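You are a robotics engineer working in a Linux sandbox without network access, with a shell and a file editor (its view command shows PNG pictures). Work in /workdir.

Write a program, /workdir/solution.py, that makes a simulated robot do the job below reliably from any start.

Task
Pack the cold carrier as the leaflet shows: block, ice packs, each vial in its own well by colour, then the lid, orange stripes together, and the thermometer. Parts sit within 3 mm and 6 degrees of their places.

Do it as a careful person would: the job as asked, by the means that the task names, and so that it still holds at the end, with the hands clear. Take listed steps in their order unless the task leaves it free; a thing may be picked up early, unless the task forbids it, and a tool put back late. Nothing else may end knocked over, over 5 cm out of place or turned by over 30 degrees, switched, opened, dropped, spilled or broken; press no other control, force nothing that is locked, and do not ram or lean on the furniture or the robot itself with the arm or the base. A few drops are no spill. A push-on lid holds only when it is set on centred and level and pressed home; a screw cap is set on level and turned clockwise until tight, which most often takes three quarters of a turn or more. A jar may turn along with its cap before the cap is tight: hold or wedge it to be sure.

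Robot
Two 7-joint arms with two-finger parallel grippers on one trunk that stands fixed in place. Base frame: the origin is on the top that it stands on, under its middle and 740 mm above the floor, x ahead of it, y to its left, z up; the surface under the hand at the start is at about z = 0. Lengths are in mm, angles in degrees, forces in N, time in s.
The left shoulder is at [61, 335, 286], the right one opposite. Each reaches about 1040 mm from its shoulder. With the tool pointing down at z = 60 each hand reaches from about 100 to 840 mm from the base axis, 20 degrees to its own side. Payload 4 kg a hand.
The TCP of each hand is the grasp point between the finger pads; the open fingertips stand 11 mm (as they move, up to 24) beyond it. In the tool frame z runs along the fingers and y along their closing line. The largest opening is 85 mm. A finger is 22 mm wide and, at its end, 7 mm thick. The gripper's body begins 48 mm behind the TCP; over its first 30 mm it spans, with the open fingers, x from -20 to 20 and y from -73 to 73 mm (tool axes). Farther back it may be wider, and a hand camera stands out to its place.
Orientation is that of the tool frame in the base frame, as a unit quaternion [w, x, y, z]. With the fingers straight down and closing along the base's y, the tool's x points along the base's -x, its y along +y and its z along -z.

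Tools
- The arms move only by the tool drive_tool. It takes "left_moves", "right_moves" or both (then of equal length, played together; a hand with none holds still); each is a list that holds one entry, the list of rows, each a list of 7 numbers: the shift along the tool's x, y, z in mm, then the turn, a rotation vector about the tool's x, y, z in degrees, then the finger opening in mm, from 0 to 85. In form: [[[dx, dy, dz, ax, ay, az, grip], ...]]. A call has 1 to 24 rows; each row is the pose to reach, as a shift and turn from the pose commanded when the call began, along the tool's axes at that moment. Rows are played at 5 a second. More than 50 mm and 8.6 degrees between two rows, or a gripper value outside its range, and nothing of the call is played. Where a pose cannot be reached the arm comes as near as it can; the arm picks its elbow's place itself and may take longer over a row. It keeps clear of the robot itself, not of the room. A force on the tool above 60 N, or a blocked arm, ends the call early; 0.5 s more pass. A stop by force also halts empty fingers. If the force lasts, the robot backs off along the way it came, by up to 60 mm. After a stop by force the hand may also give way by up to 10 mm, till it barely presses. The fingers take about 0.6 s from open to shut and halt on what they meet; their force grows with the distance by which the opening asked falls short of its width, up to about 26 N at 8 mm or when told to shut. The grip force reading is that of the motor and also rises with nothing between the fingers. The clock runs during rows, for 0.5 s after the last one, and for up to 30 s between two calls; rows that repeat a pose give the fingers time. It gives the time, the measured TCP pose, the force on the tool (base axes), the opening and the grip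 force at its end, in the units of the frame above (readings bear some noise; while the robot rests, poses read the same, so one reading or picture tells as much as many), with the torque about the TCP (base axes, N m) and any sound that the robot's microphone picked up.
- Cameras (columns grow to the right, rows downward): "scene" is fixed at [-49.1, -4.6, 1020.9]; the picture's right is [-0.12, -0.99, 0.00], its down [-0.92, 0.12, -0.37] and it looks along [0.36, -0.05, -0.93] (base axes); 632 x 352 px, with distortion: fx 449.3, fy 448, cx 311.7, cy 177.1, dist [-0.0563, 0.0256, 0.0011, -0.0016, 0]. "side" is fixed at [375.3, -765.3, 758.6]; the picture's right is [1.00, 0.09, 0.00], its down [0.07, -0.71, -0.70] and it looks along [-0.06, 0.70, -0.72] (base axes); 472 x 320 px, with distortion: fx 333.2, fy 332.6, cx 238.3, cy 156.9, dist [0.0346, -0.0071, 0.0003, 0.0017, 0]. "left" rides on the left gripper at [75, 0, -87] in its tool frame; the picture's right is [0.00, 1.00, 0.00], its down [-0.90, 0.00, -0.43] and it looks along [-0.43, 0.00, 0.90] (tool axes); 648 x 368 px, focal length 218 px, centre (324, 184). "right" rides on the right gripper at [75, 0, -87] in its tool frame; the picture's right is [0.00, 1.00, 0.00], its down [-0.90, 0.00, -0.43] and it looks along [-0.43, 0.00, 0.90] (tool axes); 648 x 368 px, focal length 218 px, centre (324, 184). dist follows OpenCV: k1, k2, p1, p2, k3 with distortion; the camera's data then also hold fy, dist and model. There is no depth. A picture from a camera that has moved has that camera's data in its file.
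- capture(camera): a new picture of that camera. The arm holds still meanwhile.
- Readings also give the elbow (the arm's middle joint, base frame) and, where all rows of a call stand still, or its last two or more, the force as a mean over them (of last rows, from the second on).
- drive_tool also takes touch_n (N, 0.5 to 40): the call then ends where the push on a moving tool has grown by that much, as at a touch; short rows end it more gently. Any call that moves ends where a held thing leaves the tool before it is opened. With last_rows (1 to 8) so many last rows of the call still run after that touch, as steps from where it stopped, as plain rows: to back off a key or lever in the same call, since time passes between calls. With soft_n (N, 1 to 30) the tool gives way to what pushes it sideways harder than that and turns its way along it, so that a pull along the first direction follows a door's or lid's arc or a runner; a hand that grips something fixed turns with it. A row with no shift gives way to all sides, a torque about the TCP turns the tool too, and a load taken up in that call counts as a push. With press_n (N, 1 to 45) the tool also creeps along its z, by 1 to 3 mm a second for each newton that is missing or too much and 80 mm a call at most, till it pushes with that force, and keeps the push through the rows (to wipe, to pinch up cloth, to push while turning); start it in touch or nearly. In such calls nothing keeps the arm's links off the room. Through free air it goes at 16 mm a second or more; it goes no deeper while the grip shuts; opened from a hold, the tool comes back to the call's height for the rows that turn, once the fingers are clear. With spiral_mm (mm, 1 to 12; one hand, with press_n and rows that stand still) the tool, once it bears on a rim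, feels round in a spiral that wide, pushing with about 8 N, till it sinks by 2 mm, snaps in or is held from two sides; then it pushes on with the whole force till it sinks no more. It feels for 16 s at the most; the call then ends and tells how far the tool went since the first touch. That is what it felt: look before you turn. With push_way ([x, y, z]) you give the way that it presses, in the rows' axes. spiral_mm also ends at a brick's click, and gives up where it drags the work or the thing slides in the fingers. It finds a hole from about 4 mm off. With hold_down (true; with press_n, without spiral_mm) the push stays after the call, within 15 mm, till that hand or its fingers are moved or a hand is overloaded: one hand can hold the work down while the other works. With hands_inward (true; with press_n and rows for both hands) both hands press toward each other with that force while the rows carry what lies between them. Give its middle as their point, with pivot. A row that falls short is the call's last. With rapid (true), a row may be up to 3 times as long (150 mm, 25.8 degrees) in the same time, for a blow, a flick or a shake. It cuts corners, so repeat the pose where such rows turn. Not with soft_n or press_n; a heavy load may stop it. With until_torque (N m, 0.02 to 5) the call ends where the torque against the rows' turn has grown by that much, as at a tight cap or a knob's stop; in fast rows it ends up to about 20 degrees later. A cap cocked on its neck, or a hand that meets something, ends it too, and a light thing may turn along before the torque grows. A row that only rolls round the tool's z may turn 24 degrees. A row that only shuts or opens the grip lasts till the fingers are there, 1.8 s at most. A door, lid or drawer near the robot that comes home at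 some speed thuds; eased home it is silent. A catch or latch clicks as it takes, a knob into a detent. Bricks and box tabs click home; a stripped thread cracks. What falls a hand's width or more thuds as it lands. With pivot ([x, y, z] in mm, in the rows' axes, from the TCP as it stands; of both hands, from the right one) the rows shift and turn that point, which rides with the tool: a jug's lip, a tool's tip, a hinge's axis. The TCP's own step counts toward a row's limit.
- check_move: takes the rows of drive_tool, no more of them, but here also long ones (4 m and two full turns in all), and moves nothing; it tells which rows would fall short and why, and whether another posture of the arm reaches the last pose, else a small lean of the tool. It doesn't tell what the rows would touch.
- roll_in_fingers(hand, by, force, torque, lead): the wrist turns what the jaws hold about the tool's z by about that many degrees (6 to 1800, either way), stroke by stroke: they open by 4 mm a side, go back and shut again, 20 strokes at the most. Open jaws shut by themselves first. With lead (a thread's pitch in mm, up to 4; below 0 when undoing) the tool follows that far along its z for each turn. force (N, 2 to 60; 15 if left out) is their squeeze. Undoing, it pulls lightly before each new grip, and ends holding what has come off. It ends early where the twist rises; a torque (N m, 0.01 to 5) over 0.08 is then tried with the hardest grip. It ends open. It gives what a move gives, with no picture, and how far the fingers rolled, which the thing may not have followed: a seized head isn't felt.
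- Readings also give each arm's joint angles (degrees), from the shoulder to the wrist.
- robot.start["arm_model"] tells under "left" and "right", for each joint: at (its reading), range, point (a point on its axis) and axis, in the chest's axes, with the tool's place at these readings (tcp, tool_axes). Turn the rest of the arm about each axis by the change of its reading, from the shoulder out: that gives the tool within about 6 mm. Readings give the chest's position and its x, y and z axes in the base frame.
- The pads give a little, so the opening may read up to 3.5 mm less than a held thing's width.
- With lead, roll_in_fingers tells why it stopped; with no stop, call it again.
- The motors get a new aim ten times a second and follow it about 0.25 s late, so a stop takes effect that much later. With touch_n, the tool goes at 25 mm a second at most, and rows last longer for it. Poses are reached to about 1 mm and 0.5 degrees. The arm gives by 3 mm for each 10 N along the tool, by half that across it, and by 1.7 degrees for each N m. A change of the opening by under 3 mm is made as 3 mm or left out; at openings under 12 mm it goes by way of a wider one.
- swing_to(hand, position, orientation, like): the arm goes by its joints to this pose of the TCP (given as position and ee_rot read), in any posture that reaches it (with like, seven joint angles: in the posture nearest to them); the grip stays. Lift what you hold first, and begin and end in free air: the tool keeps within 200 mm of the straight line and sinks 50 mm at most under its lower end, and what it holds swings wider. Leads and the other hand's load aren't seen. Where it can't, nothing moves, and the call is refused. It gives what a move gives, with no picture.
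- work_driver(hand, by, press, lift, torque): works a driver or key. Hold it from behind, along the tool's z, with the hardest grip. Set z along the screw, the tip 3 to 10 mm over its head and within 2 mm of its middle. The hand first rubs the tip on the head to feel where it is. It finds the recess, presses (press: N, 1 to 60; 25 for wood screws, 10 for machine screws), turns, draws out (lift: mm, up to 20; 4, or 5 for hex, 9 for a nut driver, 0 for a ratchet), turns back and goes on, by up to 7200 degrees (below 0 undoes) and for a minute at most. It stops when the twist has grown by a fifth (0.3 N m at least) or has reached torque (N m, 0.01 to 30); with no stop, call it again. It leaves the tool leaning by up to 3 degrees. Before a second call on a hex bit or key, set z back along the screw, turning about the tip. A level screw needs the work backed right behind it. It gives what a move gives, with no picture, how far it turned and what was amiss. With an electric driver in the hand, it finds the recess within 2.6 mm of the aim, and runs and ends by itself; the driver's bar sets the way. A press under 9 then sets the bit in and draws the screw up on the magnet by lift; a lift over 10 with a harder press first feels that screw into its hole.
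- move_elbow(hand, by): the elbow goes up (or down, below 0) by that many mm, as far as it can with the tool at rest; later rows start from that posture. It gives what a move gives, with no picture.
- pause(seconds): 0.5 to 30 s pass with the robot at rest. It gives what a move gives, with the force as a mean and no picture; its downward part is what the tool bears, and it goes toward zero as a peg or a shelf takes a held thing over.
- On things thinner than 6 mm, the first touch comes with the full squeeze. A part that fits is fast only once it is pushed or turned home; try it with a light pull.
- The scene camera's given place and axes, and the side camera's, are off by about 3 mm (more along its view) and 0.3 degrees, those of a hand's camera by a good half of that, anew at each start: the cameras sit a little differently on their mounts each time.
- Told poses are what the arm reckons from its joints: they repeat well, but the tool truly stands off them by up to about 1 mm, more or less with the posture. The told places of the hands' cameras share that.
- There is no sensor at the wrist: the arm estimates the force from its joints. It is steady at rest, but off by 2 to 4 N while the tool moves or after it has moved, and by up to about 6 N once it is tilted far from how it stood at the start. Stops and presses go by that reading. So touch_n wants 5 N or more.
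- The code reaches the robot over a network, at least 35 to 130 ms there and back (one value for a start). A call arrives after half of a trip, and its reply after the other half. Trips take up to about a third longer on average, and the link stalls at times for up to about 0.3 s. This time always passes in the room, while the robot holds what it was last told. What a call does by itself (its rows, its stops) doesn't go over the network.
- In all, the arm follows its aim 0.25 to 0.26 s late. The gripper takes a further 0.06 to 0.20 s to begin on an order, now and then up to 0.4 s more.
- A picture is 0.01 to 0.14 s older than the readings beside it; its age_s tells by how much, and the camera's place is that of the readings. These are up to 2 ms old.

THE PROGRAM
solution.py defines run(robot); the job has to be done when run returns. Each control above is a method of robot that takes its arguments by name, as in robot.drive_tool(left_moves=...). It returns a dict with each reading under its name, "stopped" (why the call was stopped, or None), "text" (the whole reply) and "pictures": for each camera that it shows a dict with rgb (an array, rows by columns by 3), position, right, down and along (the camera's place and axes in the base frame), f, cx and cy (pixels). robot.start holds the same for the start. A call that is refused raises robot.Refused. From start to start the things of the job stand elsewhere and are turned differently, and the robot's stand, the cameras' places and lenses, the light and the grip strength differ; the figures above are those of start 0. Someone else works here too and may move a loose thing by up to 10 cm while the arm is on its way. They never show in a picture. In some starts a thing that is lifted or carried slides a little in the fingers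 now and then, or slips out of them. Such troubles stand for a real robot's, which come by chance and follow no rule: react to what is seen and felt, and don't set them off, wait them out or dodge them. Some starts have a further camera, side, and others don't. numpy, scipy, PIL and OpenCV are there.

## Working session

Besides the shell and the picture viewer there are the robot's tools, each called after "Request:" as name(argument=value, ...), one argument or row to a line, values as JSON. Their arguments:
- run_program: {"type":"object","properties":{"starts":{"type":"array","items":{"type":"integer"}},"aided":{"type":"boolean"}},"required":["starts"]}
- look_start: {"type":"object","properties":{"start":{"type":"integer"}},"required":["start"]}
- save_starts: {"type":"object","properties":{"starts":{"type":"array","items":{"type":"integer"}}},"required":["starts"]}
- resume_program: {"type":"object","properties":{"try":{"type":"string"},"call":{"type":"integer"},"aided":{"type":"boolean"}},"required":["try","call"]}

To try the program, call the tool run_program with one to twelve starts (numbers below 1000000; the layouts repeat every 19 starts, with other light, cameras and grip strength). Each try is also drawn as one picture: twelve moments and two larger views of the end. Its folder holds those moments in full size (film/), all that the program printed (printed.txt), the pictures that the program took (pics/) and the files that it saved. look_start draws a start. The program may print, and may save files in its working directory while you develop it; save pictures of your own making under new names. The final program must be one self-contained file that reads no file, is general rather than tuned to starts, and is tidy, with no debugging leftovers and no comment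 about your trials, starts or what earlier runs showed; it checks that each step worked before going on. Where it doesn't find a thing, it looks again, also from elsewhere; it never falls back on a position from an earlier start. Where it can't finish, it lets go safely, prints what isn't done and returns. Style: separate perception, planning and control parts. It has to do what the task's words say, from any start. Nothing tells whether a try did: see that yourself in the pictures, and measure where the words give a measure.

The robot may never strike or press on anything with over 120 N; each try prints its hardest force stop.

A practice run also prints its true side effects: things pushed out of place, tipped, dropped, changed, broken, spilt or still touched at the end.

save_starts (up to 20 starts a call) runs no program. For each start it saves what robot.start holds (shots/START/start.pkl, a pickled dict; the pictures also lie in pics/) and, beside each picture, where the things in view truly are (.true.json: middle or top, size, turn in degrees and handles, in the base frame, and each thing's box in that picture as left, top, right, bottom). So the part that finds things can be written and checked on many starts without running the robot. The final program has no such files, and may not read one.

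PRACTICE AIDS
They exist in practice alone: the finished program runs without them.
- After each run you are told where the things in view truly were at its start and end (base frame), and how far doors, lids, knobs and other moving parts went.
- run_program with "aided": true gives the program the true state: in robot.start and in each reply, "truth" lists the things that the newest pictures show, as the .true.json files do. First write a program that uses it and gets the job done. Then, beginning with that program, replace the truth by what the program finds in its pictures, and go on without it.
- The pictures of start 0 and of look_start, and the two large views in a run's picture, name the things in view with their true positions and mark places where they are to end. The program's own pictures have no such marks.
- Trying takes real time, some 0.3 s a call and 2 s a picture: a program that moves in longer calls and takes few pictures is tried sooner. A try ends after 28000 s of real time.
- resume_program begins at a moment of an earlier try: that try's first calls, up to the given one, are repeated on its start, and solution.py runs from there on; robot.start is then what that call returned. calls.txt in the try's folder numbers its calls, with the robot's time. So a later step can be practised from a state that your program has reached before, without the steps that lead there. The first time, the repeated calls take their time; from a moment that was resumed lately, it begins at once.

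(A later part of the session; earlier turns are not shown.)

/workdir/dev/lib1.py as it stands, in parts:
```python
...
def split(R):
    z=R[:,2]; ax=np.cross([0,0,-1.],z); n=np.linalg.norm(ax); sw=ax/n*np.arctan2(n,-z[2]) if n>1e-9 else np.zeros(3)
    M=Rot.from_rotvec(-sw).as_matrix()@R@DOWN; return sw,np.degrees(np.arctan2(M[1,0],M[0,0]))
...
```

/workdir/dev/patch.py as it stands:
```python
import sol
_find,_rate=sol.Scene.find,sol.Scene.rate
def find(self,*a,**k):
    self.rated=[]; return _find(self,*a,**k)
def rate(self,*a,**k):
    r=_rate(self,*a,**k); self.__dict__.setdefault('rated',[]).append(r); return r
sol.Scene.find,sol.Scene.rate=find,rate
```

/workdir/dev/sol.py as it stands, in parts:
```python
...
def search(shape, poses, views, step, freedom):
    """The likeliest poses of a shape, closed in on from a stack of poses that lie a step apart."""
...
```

View /workdir/runs/039_start209/film.png

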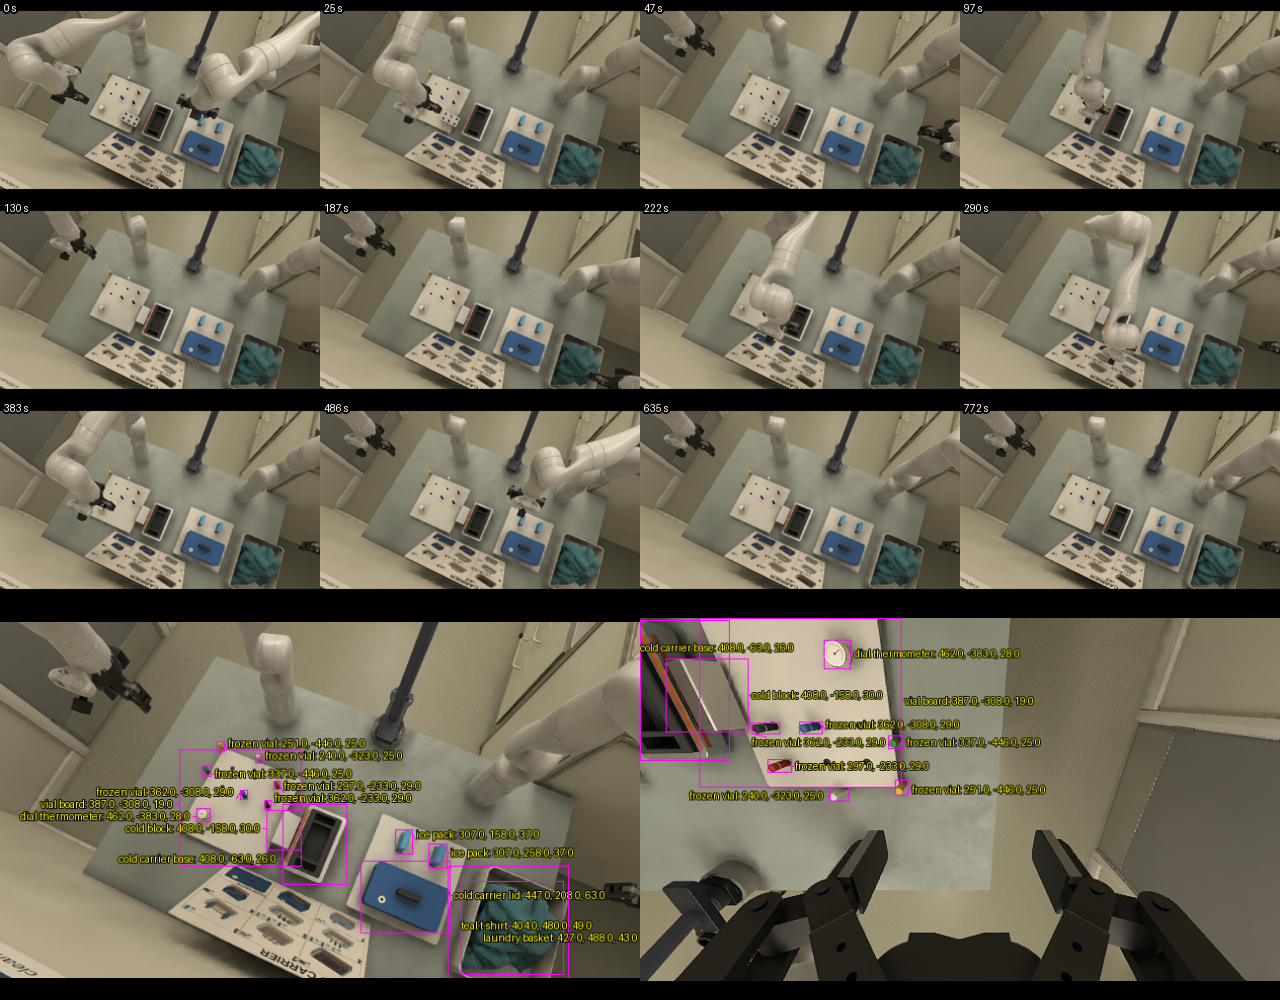

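```bash
cd /workdir && ls runs/039_start209 runs/039_start209/film && ls runs/039_start209/pics | grep png | head -40 && sed -n 1,110p runs/039_start209/calls.txt | cut -c1-150; cat dev/debug_tail.py; cat dev/rp.py
```

```text
runs/039_start209:
calls.txt
film
film.png
pics
printed.txt
solution.py

runs/039_start209/film:
00_0s.png
01_25s.png
02_47s.png
03_97s.png
04_130s.png
05_187s.png
06_222s.png
07_290s.png
08_383s.png
09_486s.png
10_635s.png
11_772s.png
000_left.png
000_right.png
000_scene.png
000_side.png
013_right.png
016_right.png
019_right.png
023_right.png
026_right.png
029_right.png
039_left.png
042_left.png
046_left.png
049_left.png
052_left.png
056_left.png
063_right.png
066_right.png
076_right.png
083_right.png
086_right.png
089_right.png
092_right.png
097_right.png
100_right.png
104_right.png
107_right.png
111_right.png
114_right.png
117_right.png
121_right.png
124_right.png
127_right.png
133_left.png
136_left.png
139_left.png
143_left.png
146_left.png
149_left.png
153_left.png
1 0.1 s check_move
2 5.4 s drive_tool
3 6.8 s drive_tool
4 6.9 s check_move
5 12.1 s drive_tool
6 13.7 s drive_tool
7 16.2 s swing_to
8 16.3 s check_move
9 18.2 s drive_tool
10 18.3 s capture
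11 18.4 s check_move
12 20.5 s drive_tool
13 20.6 s capture
14 20.7 s check_move
15 22.6 s drive_tool
16 22.7 s capture
17 22.8 s check_move
18 24.8 s drive_tool
19 24.8 s capture
20 24.9 s check_move
21 26.9 s drive_tool
22 26.9 s capture
23 27.0 s check_move
24 28.8 s drive_tool
25 28.9 s capture
26 29.9 s check_move
27 31.4 s drive_tool
28 31.5 s check_move
29 33.9 s drive_tool
30 35.0 s swing_to
31 35.1 s check_move
32 36.9 s drive_tool
33 36.9 s capture
34 37.0 s check_move
35 39.0 s drive_tool
36 39.1 s capture
37 39.2 s check_move
38 40.9 s drive_tool
39 41.0 s capture
40 41.1 s check_move
41 42.9 s drive_tool
42 43.0 s capture
43 43.1 s check_move
44 44.9 s drive_tool
45 45.0 s capture
46 45.0 s check_move
47 46.8 s drive_tool
48 46.9 s capture
49 77.0 s check_move
50 78.6 s drive_tool
51 78.7 s check_move
52 83.1 s drive_tool
53 83.2 s capture
54 83.3 s check_move
55 84.5 s drive_tool
56 84.5 s capture
57 85.6 s check_move
58 87.2 s drive_tool
59 88.9 s drive_tool
60 90.7 s drive_tool
61 92.4 s drive_tool
62 92.5 s check_move
63 96.7 s drive_tool
64 96.8 s capture
65 97.0 s check_move
66 98.9 s drive_tool
67 100.3 s drive_tool
68 100.4 s check_move
69 102.2 s drive_tool
70 102.2 s capture
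71 102.4 s check_move
72 103.8 s drive_tool
73 103.8 s capture
74 104.0 s check_move
75 105.7 s drive_tool
76 105.8 s capture
77 105.9 s check_move
78 107.3 s drive_tool
79 107.4 s capture
80 114.2 s drive_tool
81 114.4 s check_move
82 117.1 s drive_tool
83 117.2 s capture
84 117.4 s check_move
85 118.7 s drive_tool
86 118.8 s capture
87 119.0 s check_move
88 120.7 s drive_tool
89 120.8 s capture
90 120.9 s check_move
91 122.3 s drive_tool
92 122.4 s capture
93 126.4 s check_move
94 130.5 s drive_tool
95 130.6 s capture
96 130.7 s check_move
97 133.8 s drive_tool
98 133.9 s capture
99 134.0 s check_move
100 136.7 s drive_tool
101 136.8 s capture
102 136.9 s check_move
103 138.8 s drive_tool
104 138.9 s capture
105 139.0 s check_move
106 141.0 s drive_tool
107 141.1 s capture
108 141.2 s check_move
109 143.0 s drive_tool
110 143.1 s capture


# ---------------------------------------------------------------- debugging (not in the final file)
import pickle as _pk, time as _time, traceback as _tb
_G = dict(n=0, t=0.0, truth=[], rec=[], log=None, cap=None, cpu=0.0)
_ONLY = []
_CLS = {"packed carrier": "cold carrier base", "base": "cold carrier base", "block": "cold block", "lid": "cold carrier lid", "thermometer": "dial thermometer"}


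def _log(*a):
    print(*a, file=_G["log"], flush=True)


def _d(T):
    return '(%.1f,%.1f,%.1f l%.0f y%.0f)' % (*T[:3, 3], np.degrees(np.arccos(np.clip(-T[2, 2], -1, 1))), heading(-T[:, 0]))


def _vs_truth(name, shape, pose):
    m = carry(pose, (BASE if shape is PACKED else shape).middle)
    s = '[%.1f,%.1f,%.1f t%.1f y%.1f]' % (*m, tilt(pose), heading(pose[:, 0]))
    cls = _CLS.get(name, "frozen vial" if "vial" in name else "ice pack" if "ice" in name else None)
    c = [t for t in _G["truth"] if t["name"] == cls and "centre" in t]
    if c:
        t = min(c, key=lambda t: norm(m - t["centre"]))
        e = m - t["centre"]
        s += ' err(%.1f,%.1f,%.1f) true t%s y%s' % (*e, t.get("tilt"), t.get("yaw"))
    return s


class _Spy:
    def __init__(self, robot):
        self.robot, self.start, self.Refused = robot, robot.start, robot.Refused

    def __getattr__(self, name):
        f = getattr(self.robot, name)

        def call(**k):
            _G["n"] += 1
            try:
                r = f(**k)
            except self.Refused as e:
                _log('  #%d %s REFUSED %s' % (_G["n"], name, str(e)[:200]))
                raise
            if r.get("truth") is not None:
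                _G["truth"] = r["truth"]
            if name == "capture":
                _G["cap"] = (_G["n"], k["camera"])
            elif name == "check_move":
                if "fall short" in r["text"]:
                    _log('  #%d check: %s' % (_G["n"], r["text"][:260].replace("\n", " ")))
            else:
                h = k.get("hand") or ("left" if "left_moves" in k else "right")
                rows = k.get(h + "_moves", [[[0] * 7]])[0]
                w, x, y, z = r[h + "_ee_rot"]
                T = shift(*r[h + "_position"]); T[:3, :3] = Rotation.from_quat([x, y, z, w]).as_matrix()
                opts = {a: b for a, b in k.items() if "moves" not in a and a != "push_way"}
                known = ("time_s", "stopped", "text", "pictures", "truth", "chest", "left joints", "right joints")
                extra = {a: b for a, b in r.items() if not a.startswith(("left_", "right_") + known)}
                _G["t"] = r["time_s"]
                _log('  #%d %.0fs %s%s n%d %s g%.0f w%.1f F%s j%s %s%s%s' % (
                    _G["n"], r["time_s"], h[0], '' if name == 'drive_tool' else ' ' + name, len(rows), _d(T), rows[-1][6], r[h + "_gripper_width"],
                    np.round(r[h + "_ft_force"]).astype(int).tolist(), np.round(r[h + "_joint angles"]).astype(int).tolist(),
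                    opts or '', ' STOP ' + str(r["stopped"]).replace('the force on the tool changed by as much as was asked','touch').split('; the commanded')[0].replace('stopped in ','')[:160] if r["stopped"] else '', ' ' + str(extra)[:300] if extra else ''))
            return r
        return call


def _wrap(cls, name, after=None, before=None):
    f = getattr(cls, name)

    def g(*a, **k):
        memo = before(*a, **k) if before else None
        r = f(*a, **k)
        if after:
            after(r, memo, *a, **k)
        return r
    setattr(cls, name, g)


def _desc(views):
    return [dict(cap=v.cap, camera=v.camera, opening=v.opening_, distance=v.distance, load=getattr(v, "load_", None)) for v in views]


def _state(scene):
    return {n: (None if t.pose is None else t.pose.copy(), t.shape is VIAL_BOARD, t.turn_known, t.doubtful, list(t.refuted)) for n, t in scene.things.items()}


def _view_init(r, memo, self, picture, camera, opening):
    self.cap, self.opening_ = picture.get("cap"), opening


def _past(r, memo, self, load):
    r.load_ = (load.name, load.pose)


def _pic(r, memo, self):
    r[0]["cap"] = _G["cap"]


def _find_before(self, thing, views, area, hints=()):
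    _G["rec"].append(dict(kind="find", n=_G["n"], name=thing.name, state=_state(self), views=_desc(views), area=area, hints=list(hints), truth=_G["truth"]))
    _G["rated"] = []
    return _time.process_time()


def _rate(r, memo, self, thing, guess, views, bare):
    _G.setdefault("rated", []).append(r)


def _find(r, memo, self, thing, views, area, hints=()):
    R = sorted(_G["rated"], key=lambda p: -p[0])
    best = R[0]
    other = max([s for s, p in R if norm(carry(p, thing.shape.middle) - carry(best[1], thing.shape.middle)) > 5] or [0])
    hint = _G["rated"][0][0] if hints else 0
    _log('find[%d] %s %s %.2f/%.2f hint %.2f %s %s%s %.1fs' % (
        len(_G["rec"]) - 1, thing.name, 'ok' if r else 'NOT FOUND', best[0], other, hint, _vs_truth(thing.name, thing.shape, thing.pose if r else best[1]),
        'DOUBT ' if r and thing.doubtful else '', 'needle %.1f' % self.needle_error() if r and thing.turn_known else '', _time.process_time() - memo))


def _block(r, memo, self, views):
    _log('block', _vs_truth("block", BLOCK, self.things["block"].pose), 'vs seat %.2f %.2f' % apart(self.things["block"].pose, self.seat("block")))


_measure_load = measure_load


def measure_load(load, views, opening, down):
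    _G["rec"].append(dict(kind="load", n=_G["n"], name=load.name, pose=load.pose, views=_desc(views), opening=opening, truth=_G["truth"], tool=_G["tool"]))
    t = _time.process_time()
    pose = _measure_load(load, views, opening, down)
    sc = [(0 if p is None else judge(CLOSE_UPS.get(load.shape, load.shape), p, views[-1:], [], held=True)[0],) for p in (load.pose, pose)]
    if pose is None:
        _log('load[%d] NOT SEEN %.2f %.2f' % (len(_G["rec"]) - 1, sc[0][0], sc[1][0]))
    else:
        _log('load[%d] kept %.2f slid %.2f foot moved %s turn %s %s %.1fs' % (len(_G["rec"]) - 1, sc[0][0], sc[1][0], np.round(pose[:3, 3] - load.pose[:3, 3], 1),
             np.round(rotation_vector(pose @ inv(load.pose)), 1), _vs_truth(load.name, load.shape, _G["tool"] @ pose), _time.process_time() - t))
    return pose


def _look(r, memo, self):
    _G["tool"] = r[1]


def _say(label):
    def before(self, *a, **k):
        _log('== %s %s' % (label, ' '.join(x.name if isinstance(x, Thing) else x.hand if isinstance(x, Arm) else
             'c%.0f pick%s place%s o%d/%d' % (x.cost, _d(x.pick), _d(x.place), x.opening, x.release) if isinstance(x, Transfer) else '' for x in a)))
    return before


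def _lined(r, memo, self, *a):
    _log('   place', _d(r.place))


def _mishap_init(self, *a):
    Exception.__init__(self, *a)
    _log('!! MISHAP', *a)


_run = run


def run(robot):
    _G["log"] = open("log.txt", "w")
    _G["truth"] = robot.start.get("truth") or []
    _wrap(View, "__init__", _view_init); _wrap(View, "past", _past); _wrap(Arm, "take_picture", _pic); _wrap(Arm, "look", _look)
    _wrap(Scene, "find", _find, _find_before); _wrap(Scene, "rate", _rate); _wrap(Scene, "refine_block", _block)
    for n in ("carry_out", "pick", "insert", "set_down", "let_go", "verify", "recover", "seek", "inspect", "leave"):
        _wrap(Packer, n, None, _say(n))
    _wrap(Packer, "line_up", _lined)
    Mishap.__init__ = _mishap_init
    if _ONLY:
        _undone = Packer.undone
        Packer.undone = lambda self: [n for n in _undone(self) if n in _ONLY]
    try:
        _run(_Spy(robot))
    except BaseException:
        _log(_tb.format_exc())
        print(_tb.format_exc()[-600:])
    finally:
        _pk.dump(_G["rec"], open("rec.pkl", "wb"))
        print("calls", _G["n"], "time", _G["t"], "cpu %.0f" % _time.process_time())
import sys; sys.path.insert(0,'/workdir/dev')
import pickle, json, glob, os, time
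from sol import *
import sol
from tv import draw, crop
_C={}
import patch
def picture(run,cap):
    n,h=cap; d='/workdir/runs/%s/'%run
    if ('p',run) not in _C:
        caps=[int(l.split()[0]) for l in open(d+'calls.txt') if 'capture' in l]
        fs=sorted((f[:-4] for f in glob.glob(d+'pics/*.png') if not os.path.basename(f).startswith('000')),key=lambda f:int(os.path.basename(f).split('_')[0]))
        _C['p',run]=dict(zip(caps[-len(fs):],fs))
    f=_C['p',run][n]
    p=json.load(open(f+'.json')); p['rgb']=cv2.imread(f+'.png')[:,:,::-1].copy(); return p
def shape_of(name): return Scene().things[name].shape
def mkviews(run,descs):
    out=[]
    for d in descs:
        v=View(picture(run,d['cap']),d['camera'],d['opening']); v.distance=d['distance']; v.cap=d['cap']
        if d['load']: v=v.past(Thing(d['load'][0],shape_of(d['load'][0]),d['load'][1]))
        out.append(v)
    return out
def mkscene(state):
    S=Scene()
    for n,(p,vb,tk,db,rf) in state.items():
        t=S.things[n]; t.pose,t.turn_known,t.doubtful,t.refuted=p,tk,db,list(rf)
        if vb: t.shape=VIAL_BOARD
    return S
def R(run):
    run=os.path.basename(glob.glob('/workdir/runs/%s*'%run)[0])
    if run not in _C: _C[run]=pickle.load(open('/workdir/runs/%s/rec.pkl'%run,'rb'))
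    return run,_C[run]
def get(run,k):
    run,rec=R(run); r=rec[k]; V=mkviews(run,r['views'])
    return r,V,(mkscene(r['state']) if 'state' in r else None)
def tile(ims,cols):
    h=max(i.shape[0] for i in ims); w=max(i.shape[1] for i in ims); rows=-(-len(ims)//cols)
    out=np.zeros((rows*h,cols*w,3),'u1')
    for k,i in enumerate(ims): out[k//cols*h:k//cols*h+i.shape[0],k%cols*w:k%cols*w+i.shape[1]]=i
    return out
if __name__=='__main__':
    # rp.py run k k k : redo finds/loads and draw
    ims=[]
    for k in map(int,sys.argv[2:]):
        r,V,S=get(sys.argv[1],k)
        if r['kind']=='find':
            th=S.things[r['name']]; ok=S.find(th,V,r['area'],r['hints']); sc,p=max(S.rated,key=lambda q:q[0]); T=Thing(th.name,th.shape,p); O=S.known(th)
            print(k,r['name'],ok,round(sc,2),np.round(judge(th.shape,p,V,O),2),np.round(judge(th.shape,p,[v.without(O) for v in V],O),2))
        else:
            T=Thing(r['name'],shape_of(r['name']),r['pose']); p=measure_load(T,V,r['opening'],-r['tool'][2,:3]); O=[]
            print(k,r['name'],p is not None)
            if p is not None: T.pose=p
        for v in V[-4:]:
            if v.shows(T.middle).any() or r['kind']=='load': ims.append(crop(v,T,O,330))
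    cv2.imwrite('/workdir/view/rp.png',tile(ims,4))
```

```bash
cd /workdir && python3 -c "
import cv2,numpy as np
ims=[cv2.imread('runs/039_start209/pics/%s_right.png'%n) for n in ('076','083','086','089','092','097')]
cv2.imwrite('view/a.png',np.vstack([np.hstack(ims[i:i+2]) for i in (0,2,4)]))"; cat dev/mock.py; cat dev/mock3.py | head -60
```

```text
"""Kinematic dry run of the real Packer with perfect perception. mock.py [-v] [-d SEED..] starts"""
import sys; sys.path.insert(0,'/workdir/dev')
import pickle, time, sol
from sol import *
from p1 import load_scene, desc
VERB=False
class W: pass
class FakeView:
    def __init__(s,camera): s.camera=camera; s.eye=camera[:3,3]
    def from_tool(s,t): return s
    def past(s,l): return s
    def sees(s,p):
        c=carry(inv(s.camera),p); return c[2]>20 and abs(c[0]/c[2])<1.4 and -0.8<c[1]/c[2]<0.6 and c[2]<520
def say(*a):
    if VERB: print('   ',*a)
def note(*a): W.notes.append(' '.join(map(str,a))); say('NOTE',*a)
def rest_z(name,pose):
    T=W.true.things[name]; skin=carry(pose,T.shape.skin); keep=T.pose; T.pose=None
    g=W.true.ground(skin,T); T.pose=keep
    return (skin[:,2]-g).min()
class MockArm(Arm):
    def __init__(s,robot,hand):
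        s.hand=hand; s.aim=s._pose=tool_pose((440,np.sign(SHOULDERS[hand][1])*330,310),0 if False else 100); s.order=85; s._w=85; s.load=s.grasp=None; s.lens=np.eye(4); s.reading={'stopped':None}; s.held=None
    pose=property(lambda s:s._pose); width=property(lambda s:s._w)
    def can_follow(s,path): return can_pass(s.hand,[s.aim]+path)
    def swing(s,pose): s.aim=s._pose=pose; W.swings+=1
    def _drive(s,poses,**o):
        W.calls+=1; W.rows+=len(poses); assert len(poses)<=24,len(poses)
        for a,b in zip([s.aim]+poses,poses):
            d,an=apart(a,b); assert d<50 and an<8.6,(d,an)
        if not can_pass(s.hand,[s.aim]+poses): note('unreachable',desc(poses[-1]))
        s.reading={'stopped':None}; end=poses[-1]
        if s.held and 'touch_n' in o:
            n,rel=s.held; p=end@rel; seat=W.true.seat(n); T=W.true.things[n]
            m=carry(p,T.shape.middle); ms=carry(seat,T.shape.middle)
            gap=m[2]-ms[2] if norm((m-ms)[:2])<3 else rest_z(n,p)
            if gap<0: end=raised(end,-gap); s.reading={'stopped':'touch'}; poses=[q for q in poses if q[2,3]>end[2,3]]+[end]
        obs=[t for t in W.true.known() if not(s.held and t.name==s.held[0])]
        g=clearance(poses,max(s._w,10),obs+[STAND])
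        if g<-2.0: note('hand hits %.1f'%g,desc(end))
        s._pose=s.aim=end
        if s.held and s.order>0:
            n,rel=s.held; s.held=None; W.true.things[n].pose=end@rel
        if not s.held:
            s._w=min(s.order,85)
            if s.order==0:
                n,tr=W.tr; t=W.true.things[n]
                if t.pose is not None and norm(t.middle-carry(end@inv(tr.grasp.approach),t.shape.middle))<3: s.held=(n,inv(tr.grasp.pose)); s._w=tr.grasp.width
                if s.held: W.true.things[s.held[0]].pose=None; W.since=0; W.last=end[:3,3]
        elif W.drop(s): s.held=None; s._w=0
        if s.load and abs(s.width-s.grasp.width)>5: raise Mishap('the %s has slipped'%s.load.name)
        return not s.reading['stopped']
    def take_picture(s): W.pics+=1; return None,s._pose@CAMERA_MOUNT,s._pose
    def look(s): W.pics+=1; return FakeView(s._pose@CAMERA_MOUNT),s._pose
def find(self,thing,views,area,hints=()):
    T=W.true.things.get(thing.name,W.true.things['base'])
    if T.pose is None or not any(v.sees(T.middle) for v in views): return False
    m=T.middle
    if not(area and area[0]<=m[0]<=area[1] and area[2]<=m[1]<=area[3]) and not any(norm(carry(h,T.shape.middle)-m)<5 for h in hints): return False
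    thing.pose=T.pose.copy(); thing.doubtful=False; thing.confirmed=True; thing.turn_known=thing.shape is THERMOMETER and tilt(T.pose)<60; return True
Scene.find=find; Scene.review=lambda *a:None; Scene.refine_block=lambda *a:None
sol.measure_load=lambda load,*a:load.pose; sol.read_dial=lambda *a:None; sol.Arm=MockArm
def survey(self):
    for h in SURVEY:
        a=self.use(h); self.straighten(a)
        for p in SURVEY[h]: self.move(a,tool_pose((*p,300)))
    for n,t in W.true.things.items():
        if t.pose is None: continue
        s=self.scene.things[n]; s.pose=t.pose.copy(); s.shape=t.shape; s.turn_known=False
    self.scene.holes=list(W.true.holes)
Packer.first_survey=survey
_pick=Packer.pick
def pick(self,arm,thing,tr):
    W.tr=thing.name,tr
    if tr.cost>60: W.odd.append('%s %s c%d %s>%s'%(thing.name,arm.hand[0],tr.cost,desc(tr.pick),desc(tr.place)))
    say('pick',thing.name,arm.hand,'c%d'%tr.cost,desc(tr.pick),desc(tr.place)); _pick(self,arm,thing,tr)
Packer.pick=pick
def random_pose(name,near,rng,reach,tilts=None):
    T=W.true.things[name]; keep=T.pose; T.pose=None
    for _ in range(300):
        xy=near[:2]+rng.uniform(-reach,reach,2)
        if norm(xy-near[:2])>reach or xy[0]<90: continue
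        if tilts is None: p=shift(*(xy-near[:2]),0)@keep
        else: p=shift(*xy,0)@turn(z=rng.uniform(0,360))@stances(T.shape,[tilts[rng.integers(len(tilts))]],50)[0]
        p=raised(p,-rest_z(name,p)); skin=carry(p,T.shape.skin); g=W.true.ground(skin,T)
        if np.ptp(g)>0 or g.max()>20: continue
        gap=min(min(so.distance(carry(inv(o.pose),skin)).min() for so in o.shape.solids if so is not BOARD.solids[0]) for o in W.true.known()+[STAND] if o.shape is not BOARD)
        if gap>2: T.pose=keep; return p
    T.pose=keep; return None
FALL={BLOCK:[(0,0),(0,0),(90,0),(180,0)],ICE_PACK:[(0,90),(0,90),(90,0)],LID:[(0,0)],THERMOMETER:[(90,0),(180,0)]}
def trial(s,seed):
    W.true=load_scene(s); W.notes=[]; W.odd=[]; W.calls=W.rows=W.pics=W.swings=0; W.since=0
    rng=np.random.default_rng(seed*100+s); victims=list(rng.choice(list(STEPS),2,replace=False)) if seed else []
    def drop(a):
        W.since+=1; n=a.held[0]
        if n in victims and W.since>=1 and a._pose[2,3]>120:
            T=W.true.things[n]; p=random_pose(n,a._pose[:3,3]*[1,1,0]+(a._pose[:3,3]-W.last)*-(1 if rng.uniform()<.7 else rng.uniform(0,1)),rng,80,FALL.get(T.shape,[(90,0)]))
            if p is not None:
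                victims.remove(n); T.pose=p; W.odd.append('DROP %s at %s t%d'%(n,T.middle.round(),tilt(p))); say(W.odd[-1]); return True
        W.last=a._pose[:3,3]
    W.drop=drop; W.last=np.zeros(3)
    P=Packer(None); out=[]; sol.print=lambda *a:(out.append(a[0]),say(a[0])); t=time.time()
    try: P.pack(); res='ok'
    except (Mishap,Unfinished) as e: res='**FAIL %s'%e
    P.leave()
    if res=='ok' and not all(W.true.is_seated(n) for n in STEPS): res='**NOT SEATED'
    print(s,s%19,'seed',seed,res,'calls',W.calls,'rows',W.rows,'pics',W.pics,'swings',W.swings-2,'%.0fs'%(time.time()-t))
    for l in ([o for o in W.odd if 'DROP' in o][-1:]+W.odd[-2:] if res!='ok' else [])+[o for o in out if 'slipped' not in o][:2]+W.notes[:1]: print('      ',l)
    sys.stdout.flush()
if __name__=='__main__':
    a=sys.argv[1:]; VERB='-v' in a; a=[x for x in a if x!='-v']
    for seed in eval(a[0]):
        for s in eval(a[1]): trial(s,seed)
"""Like mock.py, on rearranged layouts."""
import mock
from mock import *
_load=mock.load_scene
def load(s):
    S=W.true=_load(59+s%19); rng=np.random.default_rng(s); T=S.things
    lx,ly=T['leaflet'].middle[:2]
    d=shift(rng.choice([565,615,665,665,715])-lx,rng.choice([-250,-150,-50,-50,50,150])-ly)
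    for t in S.known(): t.pose=d@t.pose
    S.holes=[carry(d,h) for h in S.holes]
    def put(n,reach,tilts):
        p=random_pose(n,T[n].middle,rng,reach,tilts)
        if p is not None and abs(p[1,3])<600 and p[0,3]<T['leaflet'].pose[0,3]+30: T[n].pose=p
    put('base',70,[(0,0)]); put('block',60,[(0,0)]); put('lid',80,[(0,0)])
    if rng.uniform()<.6: put('thermometer',170,[(90,0),(180,0)])
    for n in rng.choice([n for n in T if 'vial' in n],rng.integers(4),replace=False): put(n,150,[(0,0),(0,0),(0,0),(90,0)])
    W.layout=' '.join('%s(%d,%d t%d)'%(n[:3],*t.middle[:2],tilt(t.pose)) for n,t in T.items() if t.pose is not None)
    say(W.layout)
    return S
mock.load_scene=load
if __name__=='__main__':
    a=sys.argv[1:]; mock.VERB='-v' in a; a=[x for x in a if x!='-v']
    for s in eval(a[0]): trial(s,0)
```

View /workdir/view/a.png

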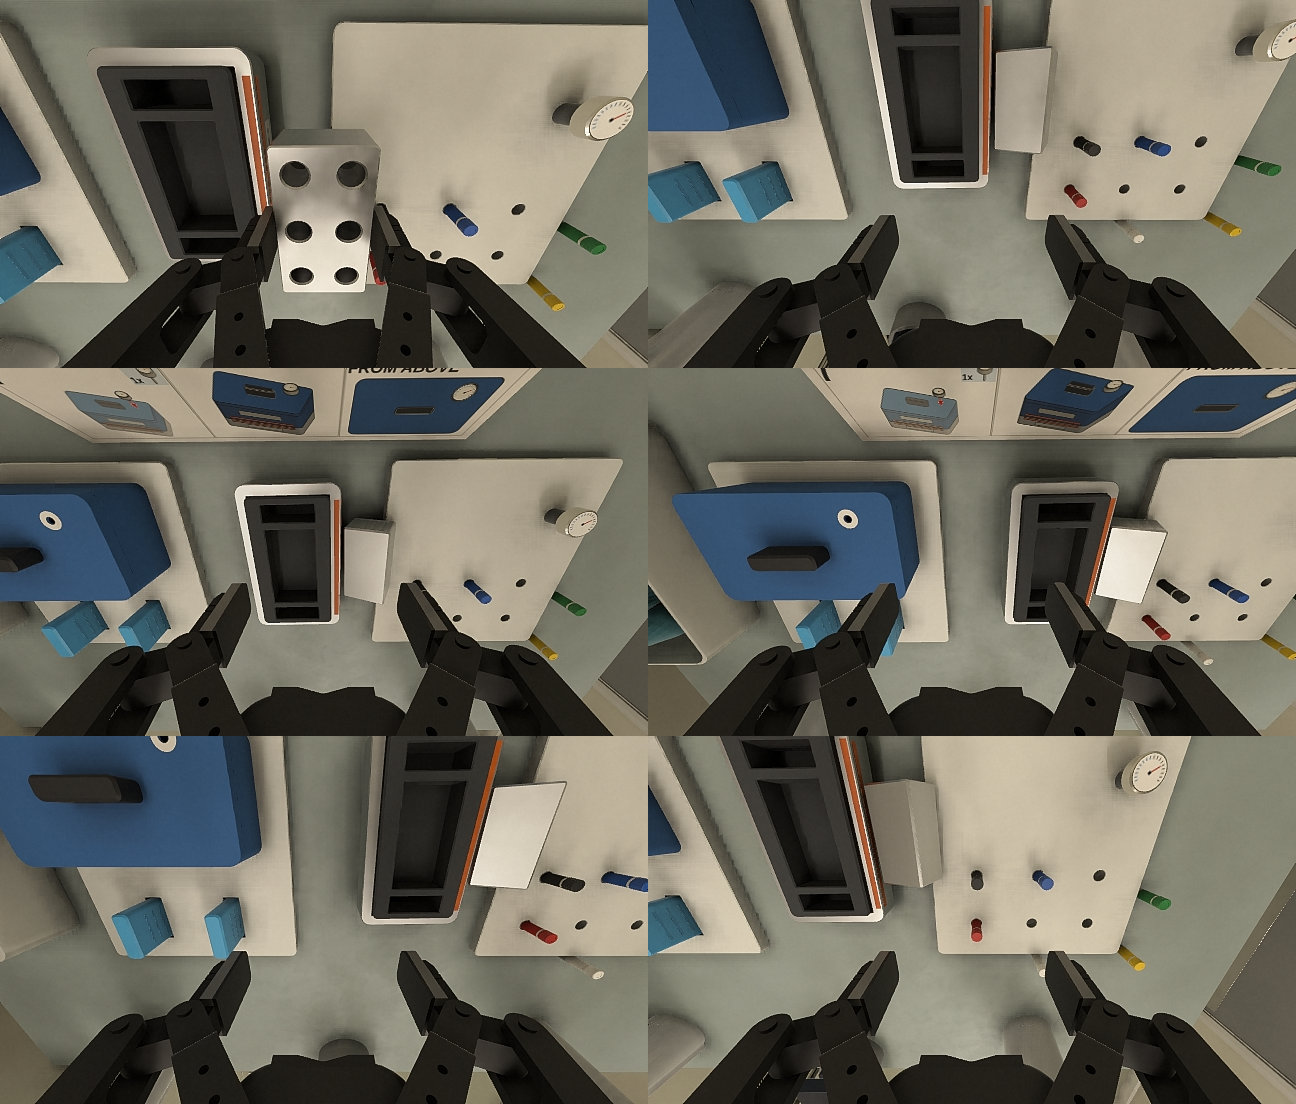

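```bash
cd /workdir && grep -l "" runs/*/printed.txt | wc -l; for r in runs/0[2-3]*; do grep -H "slipped" $r/printed.txt; done | sed 's/.*Trying again: //; s/first //; s/second //; s/the [a-z]* vial/the vial/' | sort | uniq -c; ls -d runs/0[2-3]* | wc -l; for r in runs/0[2-3]*; do n=$(grep -c "slipped" $r/printed.txt); [ $n -gt 0 ] && echo -n "$(basename $r):$n "; done; echo; cat dev/lg.sh; cat dev/ed.py
```

```text
125
      7 the block has slipped.
      8 the ice pack has slipped.
      1 the lid has slipped.
      1 the thermometer has slipped.
      6 the vial has slipped.
89
025_start101:1 025_start107:1 025_start111:1 027_start115:1 027_start119:2 031_start135:2 031_start139:1 031_start140:1 032_start145:2 033_start149:2 033_start150:1 034_start153:1 035_start161:1 035_start164:1 036_start200:1 039_start208:1 039_start209:1 039_start211:2 
#!/bin/bash
# compact log: drop plain moves
f=$(ls -d /workdir/runs/$1* | head -1)/log.txt
grep -v '^  #[0-9]* [0-9]*s [lr] n[0-9]* ([^)]*) g[0-9]* w[0-9.]* F\[[^]]*\] j\[[^]]*\] *$' $f | grep -v "touch_n': 9} *$" | sed 's/ j\[[^]]*\]//' | cut -c1-${2:-200}
def sub(p,a,b,n=1):
    p='/workdir/'+p; s=open(p).read(); assert s.count(a)>=1,(p,a); assert n==0 or s.count(a)==1,(p,a,s.count(a)); open(p,'w').write(s.replace(a,b))
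def between(p,a,b,new):
    p='/workdir/'+p; s=open(p).read(); i=s.index(a); j=s.index(b,i+1) if b else len(s); open(p,'w').write(s[:i]+new+s[j:])
A,B,C,D,E,F,G=['src/'+n+'.py' for n in('a_geometry','b_things','c_perception','d_scene','e_planning','f_control','g_job')]
```

```bash
cd /workdir && for r in runs/0[23]*; do [ -f $r/log.txt ] && python3 - $r <<'E'
import sys,re
L=open(sys.argv[1]+'/log.txt').read().split('\n')
for i,l in enumerate(L):
    if 'MISHAP' in l and 'slipped' in l:
        j=max(k for k in range(i) if L[k].startswith('== pick'))
        calls=[x for x in L[j:i] if x.startswith('  #') and 'check' not in x]
        g=[k for k,x in enumerate(calls) if ' g0 ' in x][0]
        nm=l.split('the ')[1].split(' has')[0]
        f=[x for x in L[i:] if x.startswith('find[') and nm in x and ' ok ' in x]
        m=re.search(r'\[([-\d.]+,[-\d.]+,[-\d.]+ t[\d.]+)',f[0].split(' hint ')[1]).group(1) if f else None
        t0=int(re.search(r' (\d+)s ',calls[g]).group(1)); t1=int(re.search(r' (\d+)s ',calls[-1]).group(1))
        print(sys.argv[1][5:],nm,'call',len(calls)-g-1,'dt',t1-t0,re.search(r'\([^)]*\)',calls[-1]).group(0),re.search(r' w[\d.]+',calls[-1]).group(0),'->',m)
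E
done
```

```text
025_start101 second ice pack call 1 dt 2 (348.2,120.2,190.2 l8 y145)  w0.0 -> 323.4,177.0,24.7 t90.0
025_start107 first ice pack call 1 dt 1 (307.2,457.5,173.2 l0 y180)  w0.0 -> 308.4,450.5,37.5 t16.2
025_start111 thermometer call 1 dt 3 (531.8,-355.9,201.8 l36 y65)  w0.0 -> 638.8,-326.5,15.5 t90.0
027_start115 first ice pack call 1 dt 2 (307.5,457.2,173.1 l0 y180)  w0.0 -> 308.6,496.0,23.6 t89.9
027_start119 block call 2 dt 5 (375.1,-21.8,146.5 l0 y-154)  w0.0 -> 453.5,-132.5,27.8 t90.0
027_start119 block call 1 dt 4 (436.2,-164.6,145.2 l0 y-171)  w0.0 -> 439.7,-161.0,31.5 t28.1
031_start135 first ice pack call 1 dt 5 (279.9,196.5,154.5 l0 y89)  w0.0 -> 277.5,192.8,33.0 t0.0
031_start135 blue vial call 1 dt 2 (455.6,60.2,168.4 l0 y79)  w0.0 -> 421.9,-0.4,41.5 t0.0
031_start139 block call 1 dt 2 (448.3,-245.5,145.0 l0 y-111)  w0.0 -> 447.3,-246.0,37.6 t0.0
031_start140 red vial call 1 dt 3 (406.3,-213.2,168.7 l9 y-162)  w0.0 -> 414.4,-252.1,22.5 t90.0
032_start145 first ice pack call 1 dt 2 (311.4,448.0,186.8 l0 y177)  w0.0 -> 311.8,470.3,47.4 t34.8
032_start145 blue vial call 1 dt 3 (350.4,71.2,168.7 l1 y125)  w0.0 -> 356.3,11.0,40.5 t0.0
033_start149 second ice pack call 1 dt 1 (310.2,257.4,174.1 l10 y-180)  w0.0 -> 308.1,259.9,44.4 t14.6
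033_start149 blue vial call 1 dt 4 (486.5,-116.4,168.0 l10 y-124)  w0.0 -> 517.3,-134.7,6.3 t90.0
033_start150 first ice pack call 1 dt 1 (204.1,174.8,188.5 l0 y-1)  w0.0 -> 211.7,212.7,24.1 t90.0
034_start153 block call 1 dt 2 (444.0,-8.4,147.7 l0 y-164)  w0.0 -> 447.8,-10.8,37.7 t0.0
035_start161 green vial call 1 dt 3 (226.1,-160.7,167.8 l8 y-139)  w0.0 -> 231.5,-200.3,41.3 t0.0
035_start164 first ice pack call 1 dt 2 (331.3,401.2,172.8 l0 y160)  w0.0 -> 309.4,440.3,48.3 t0.0
```

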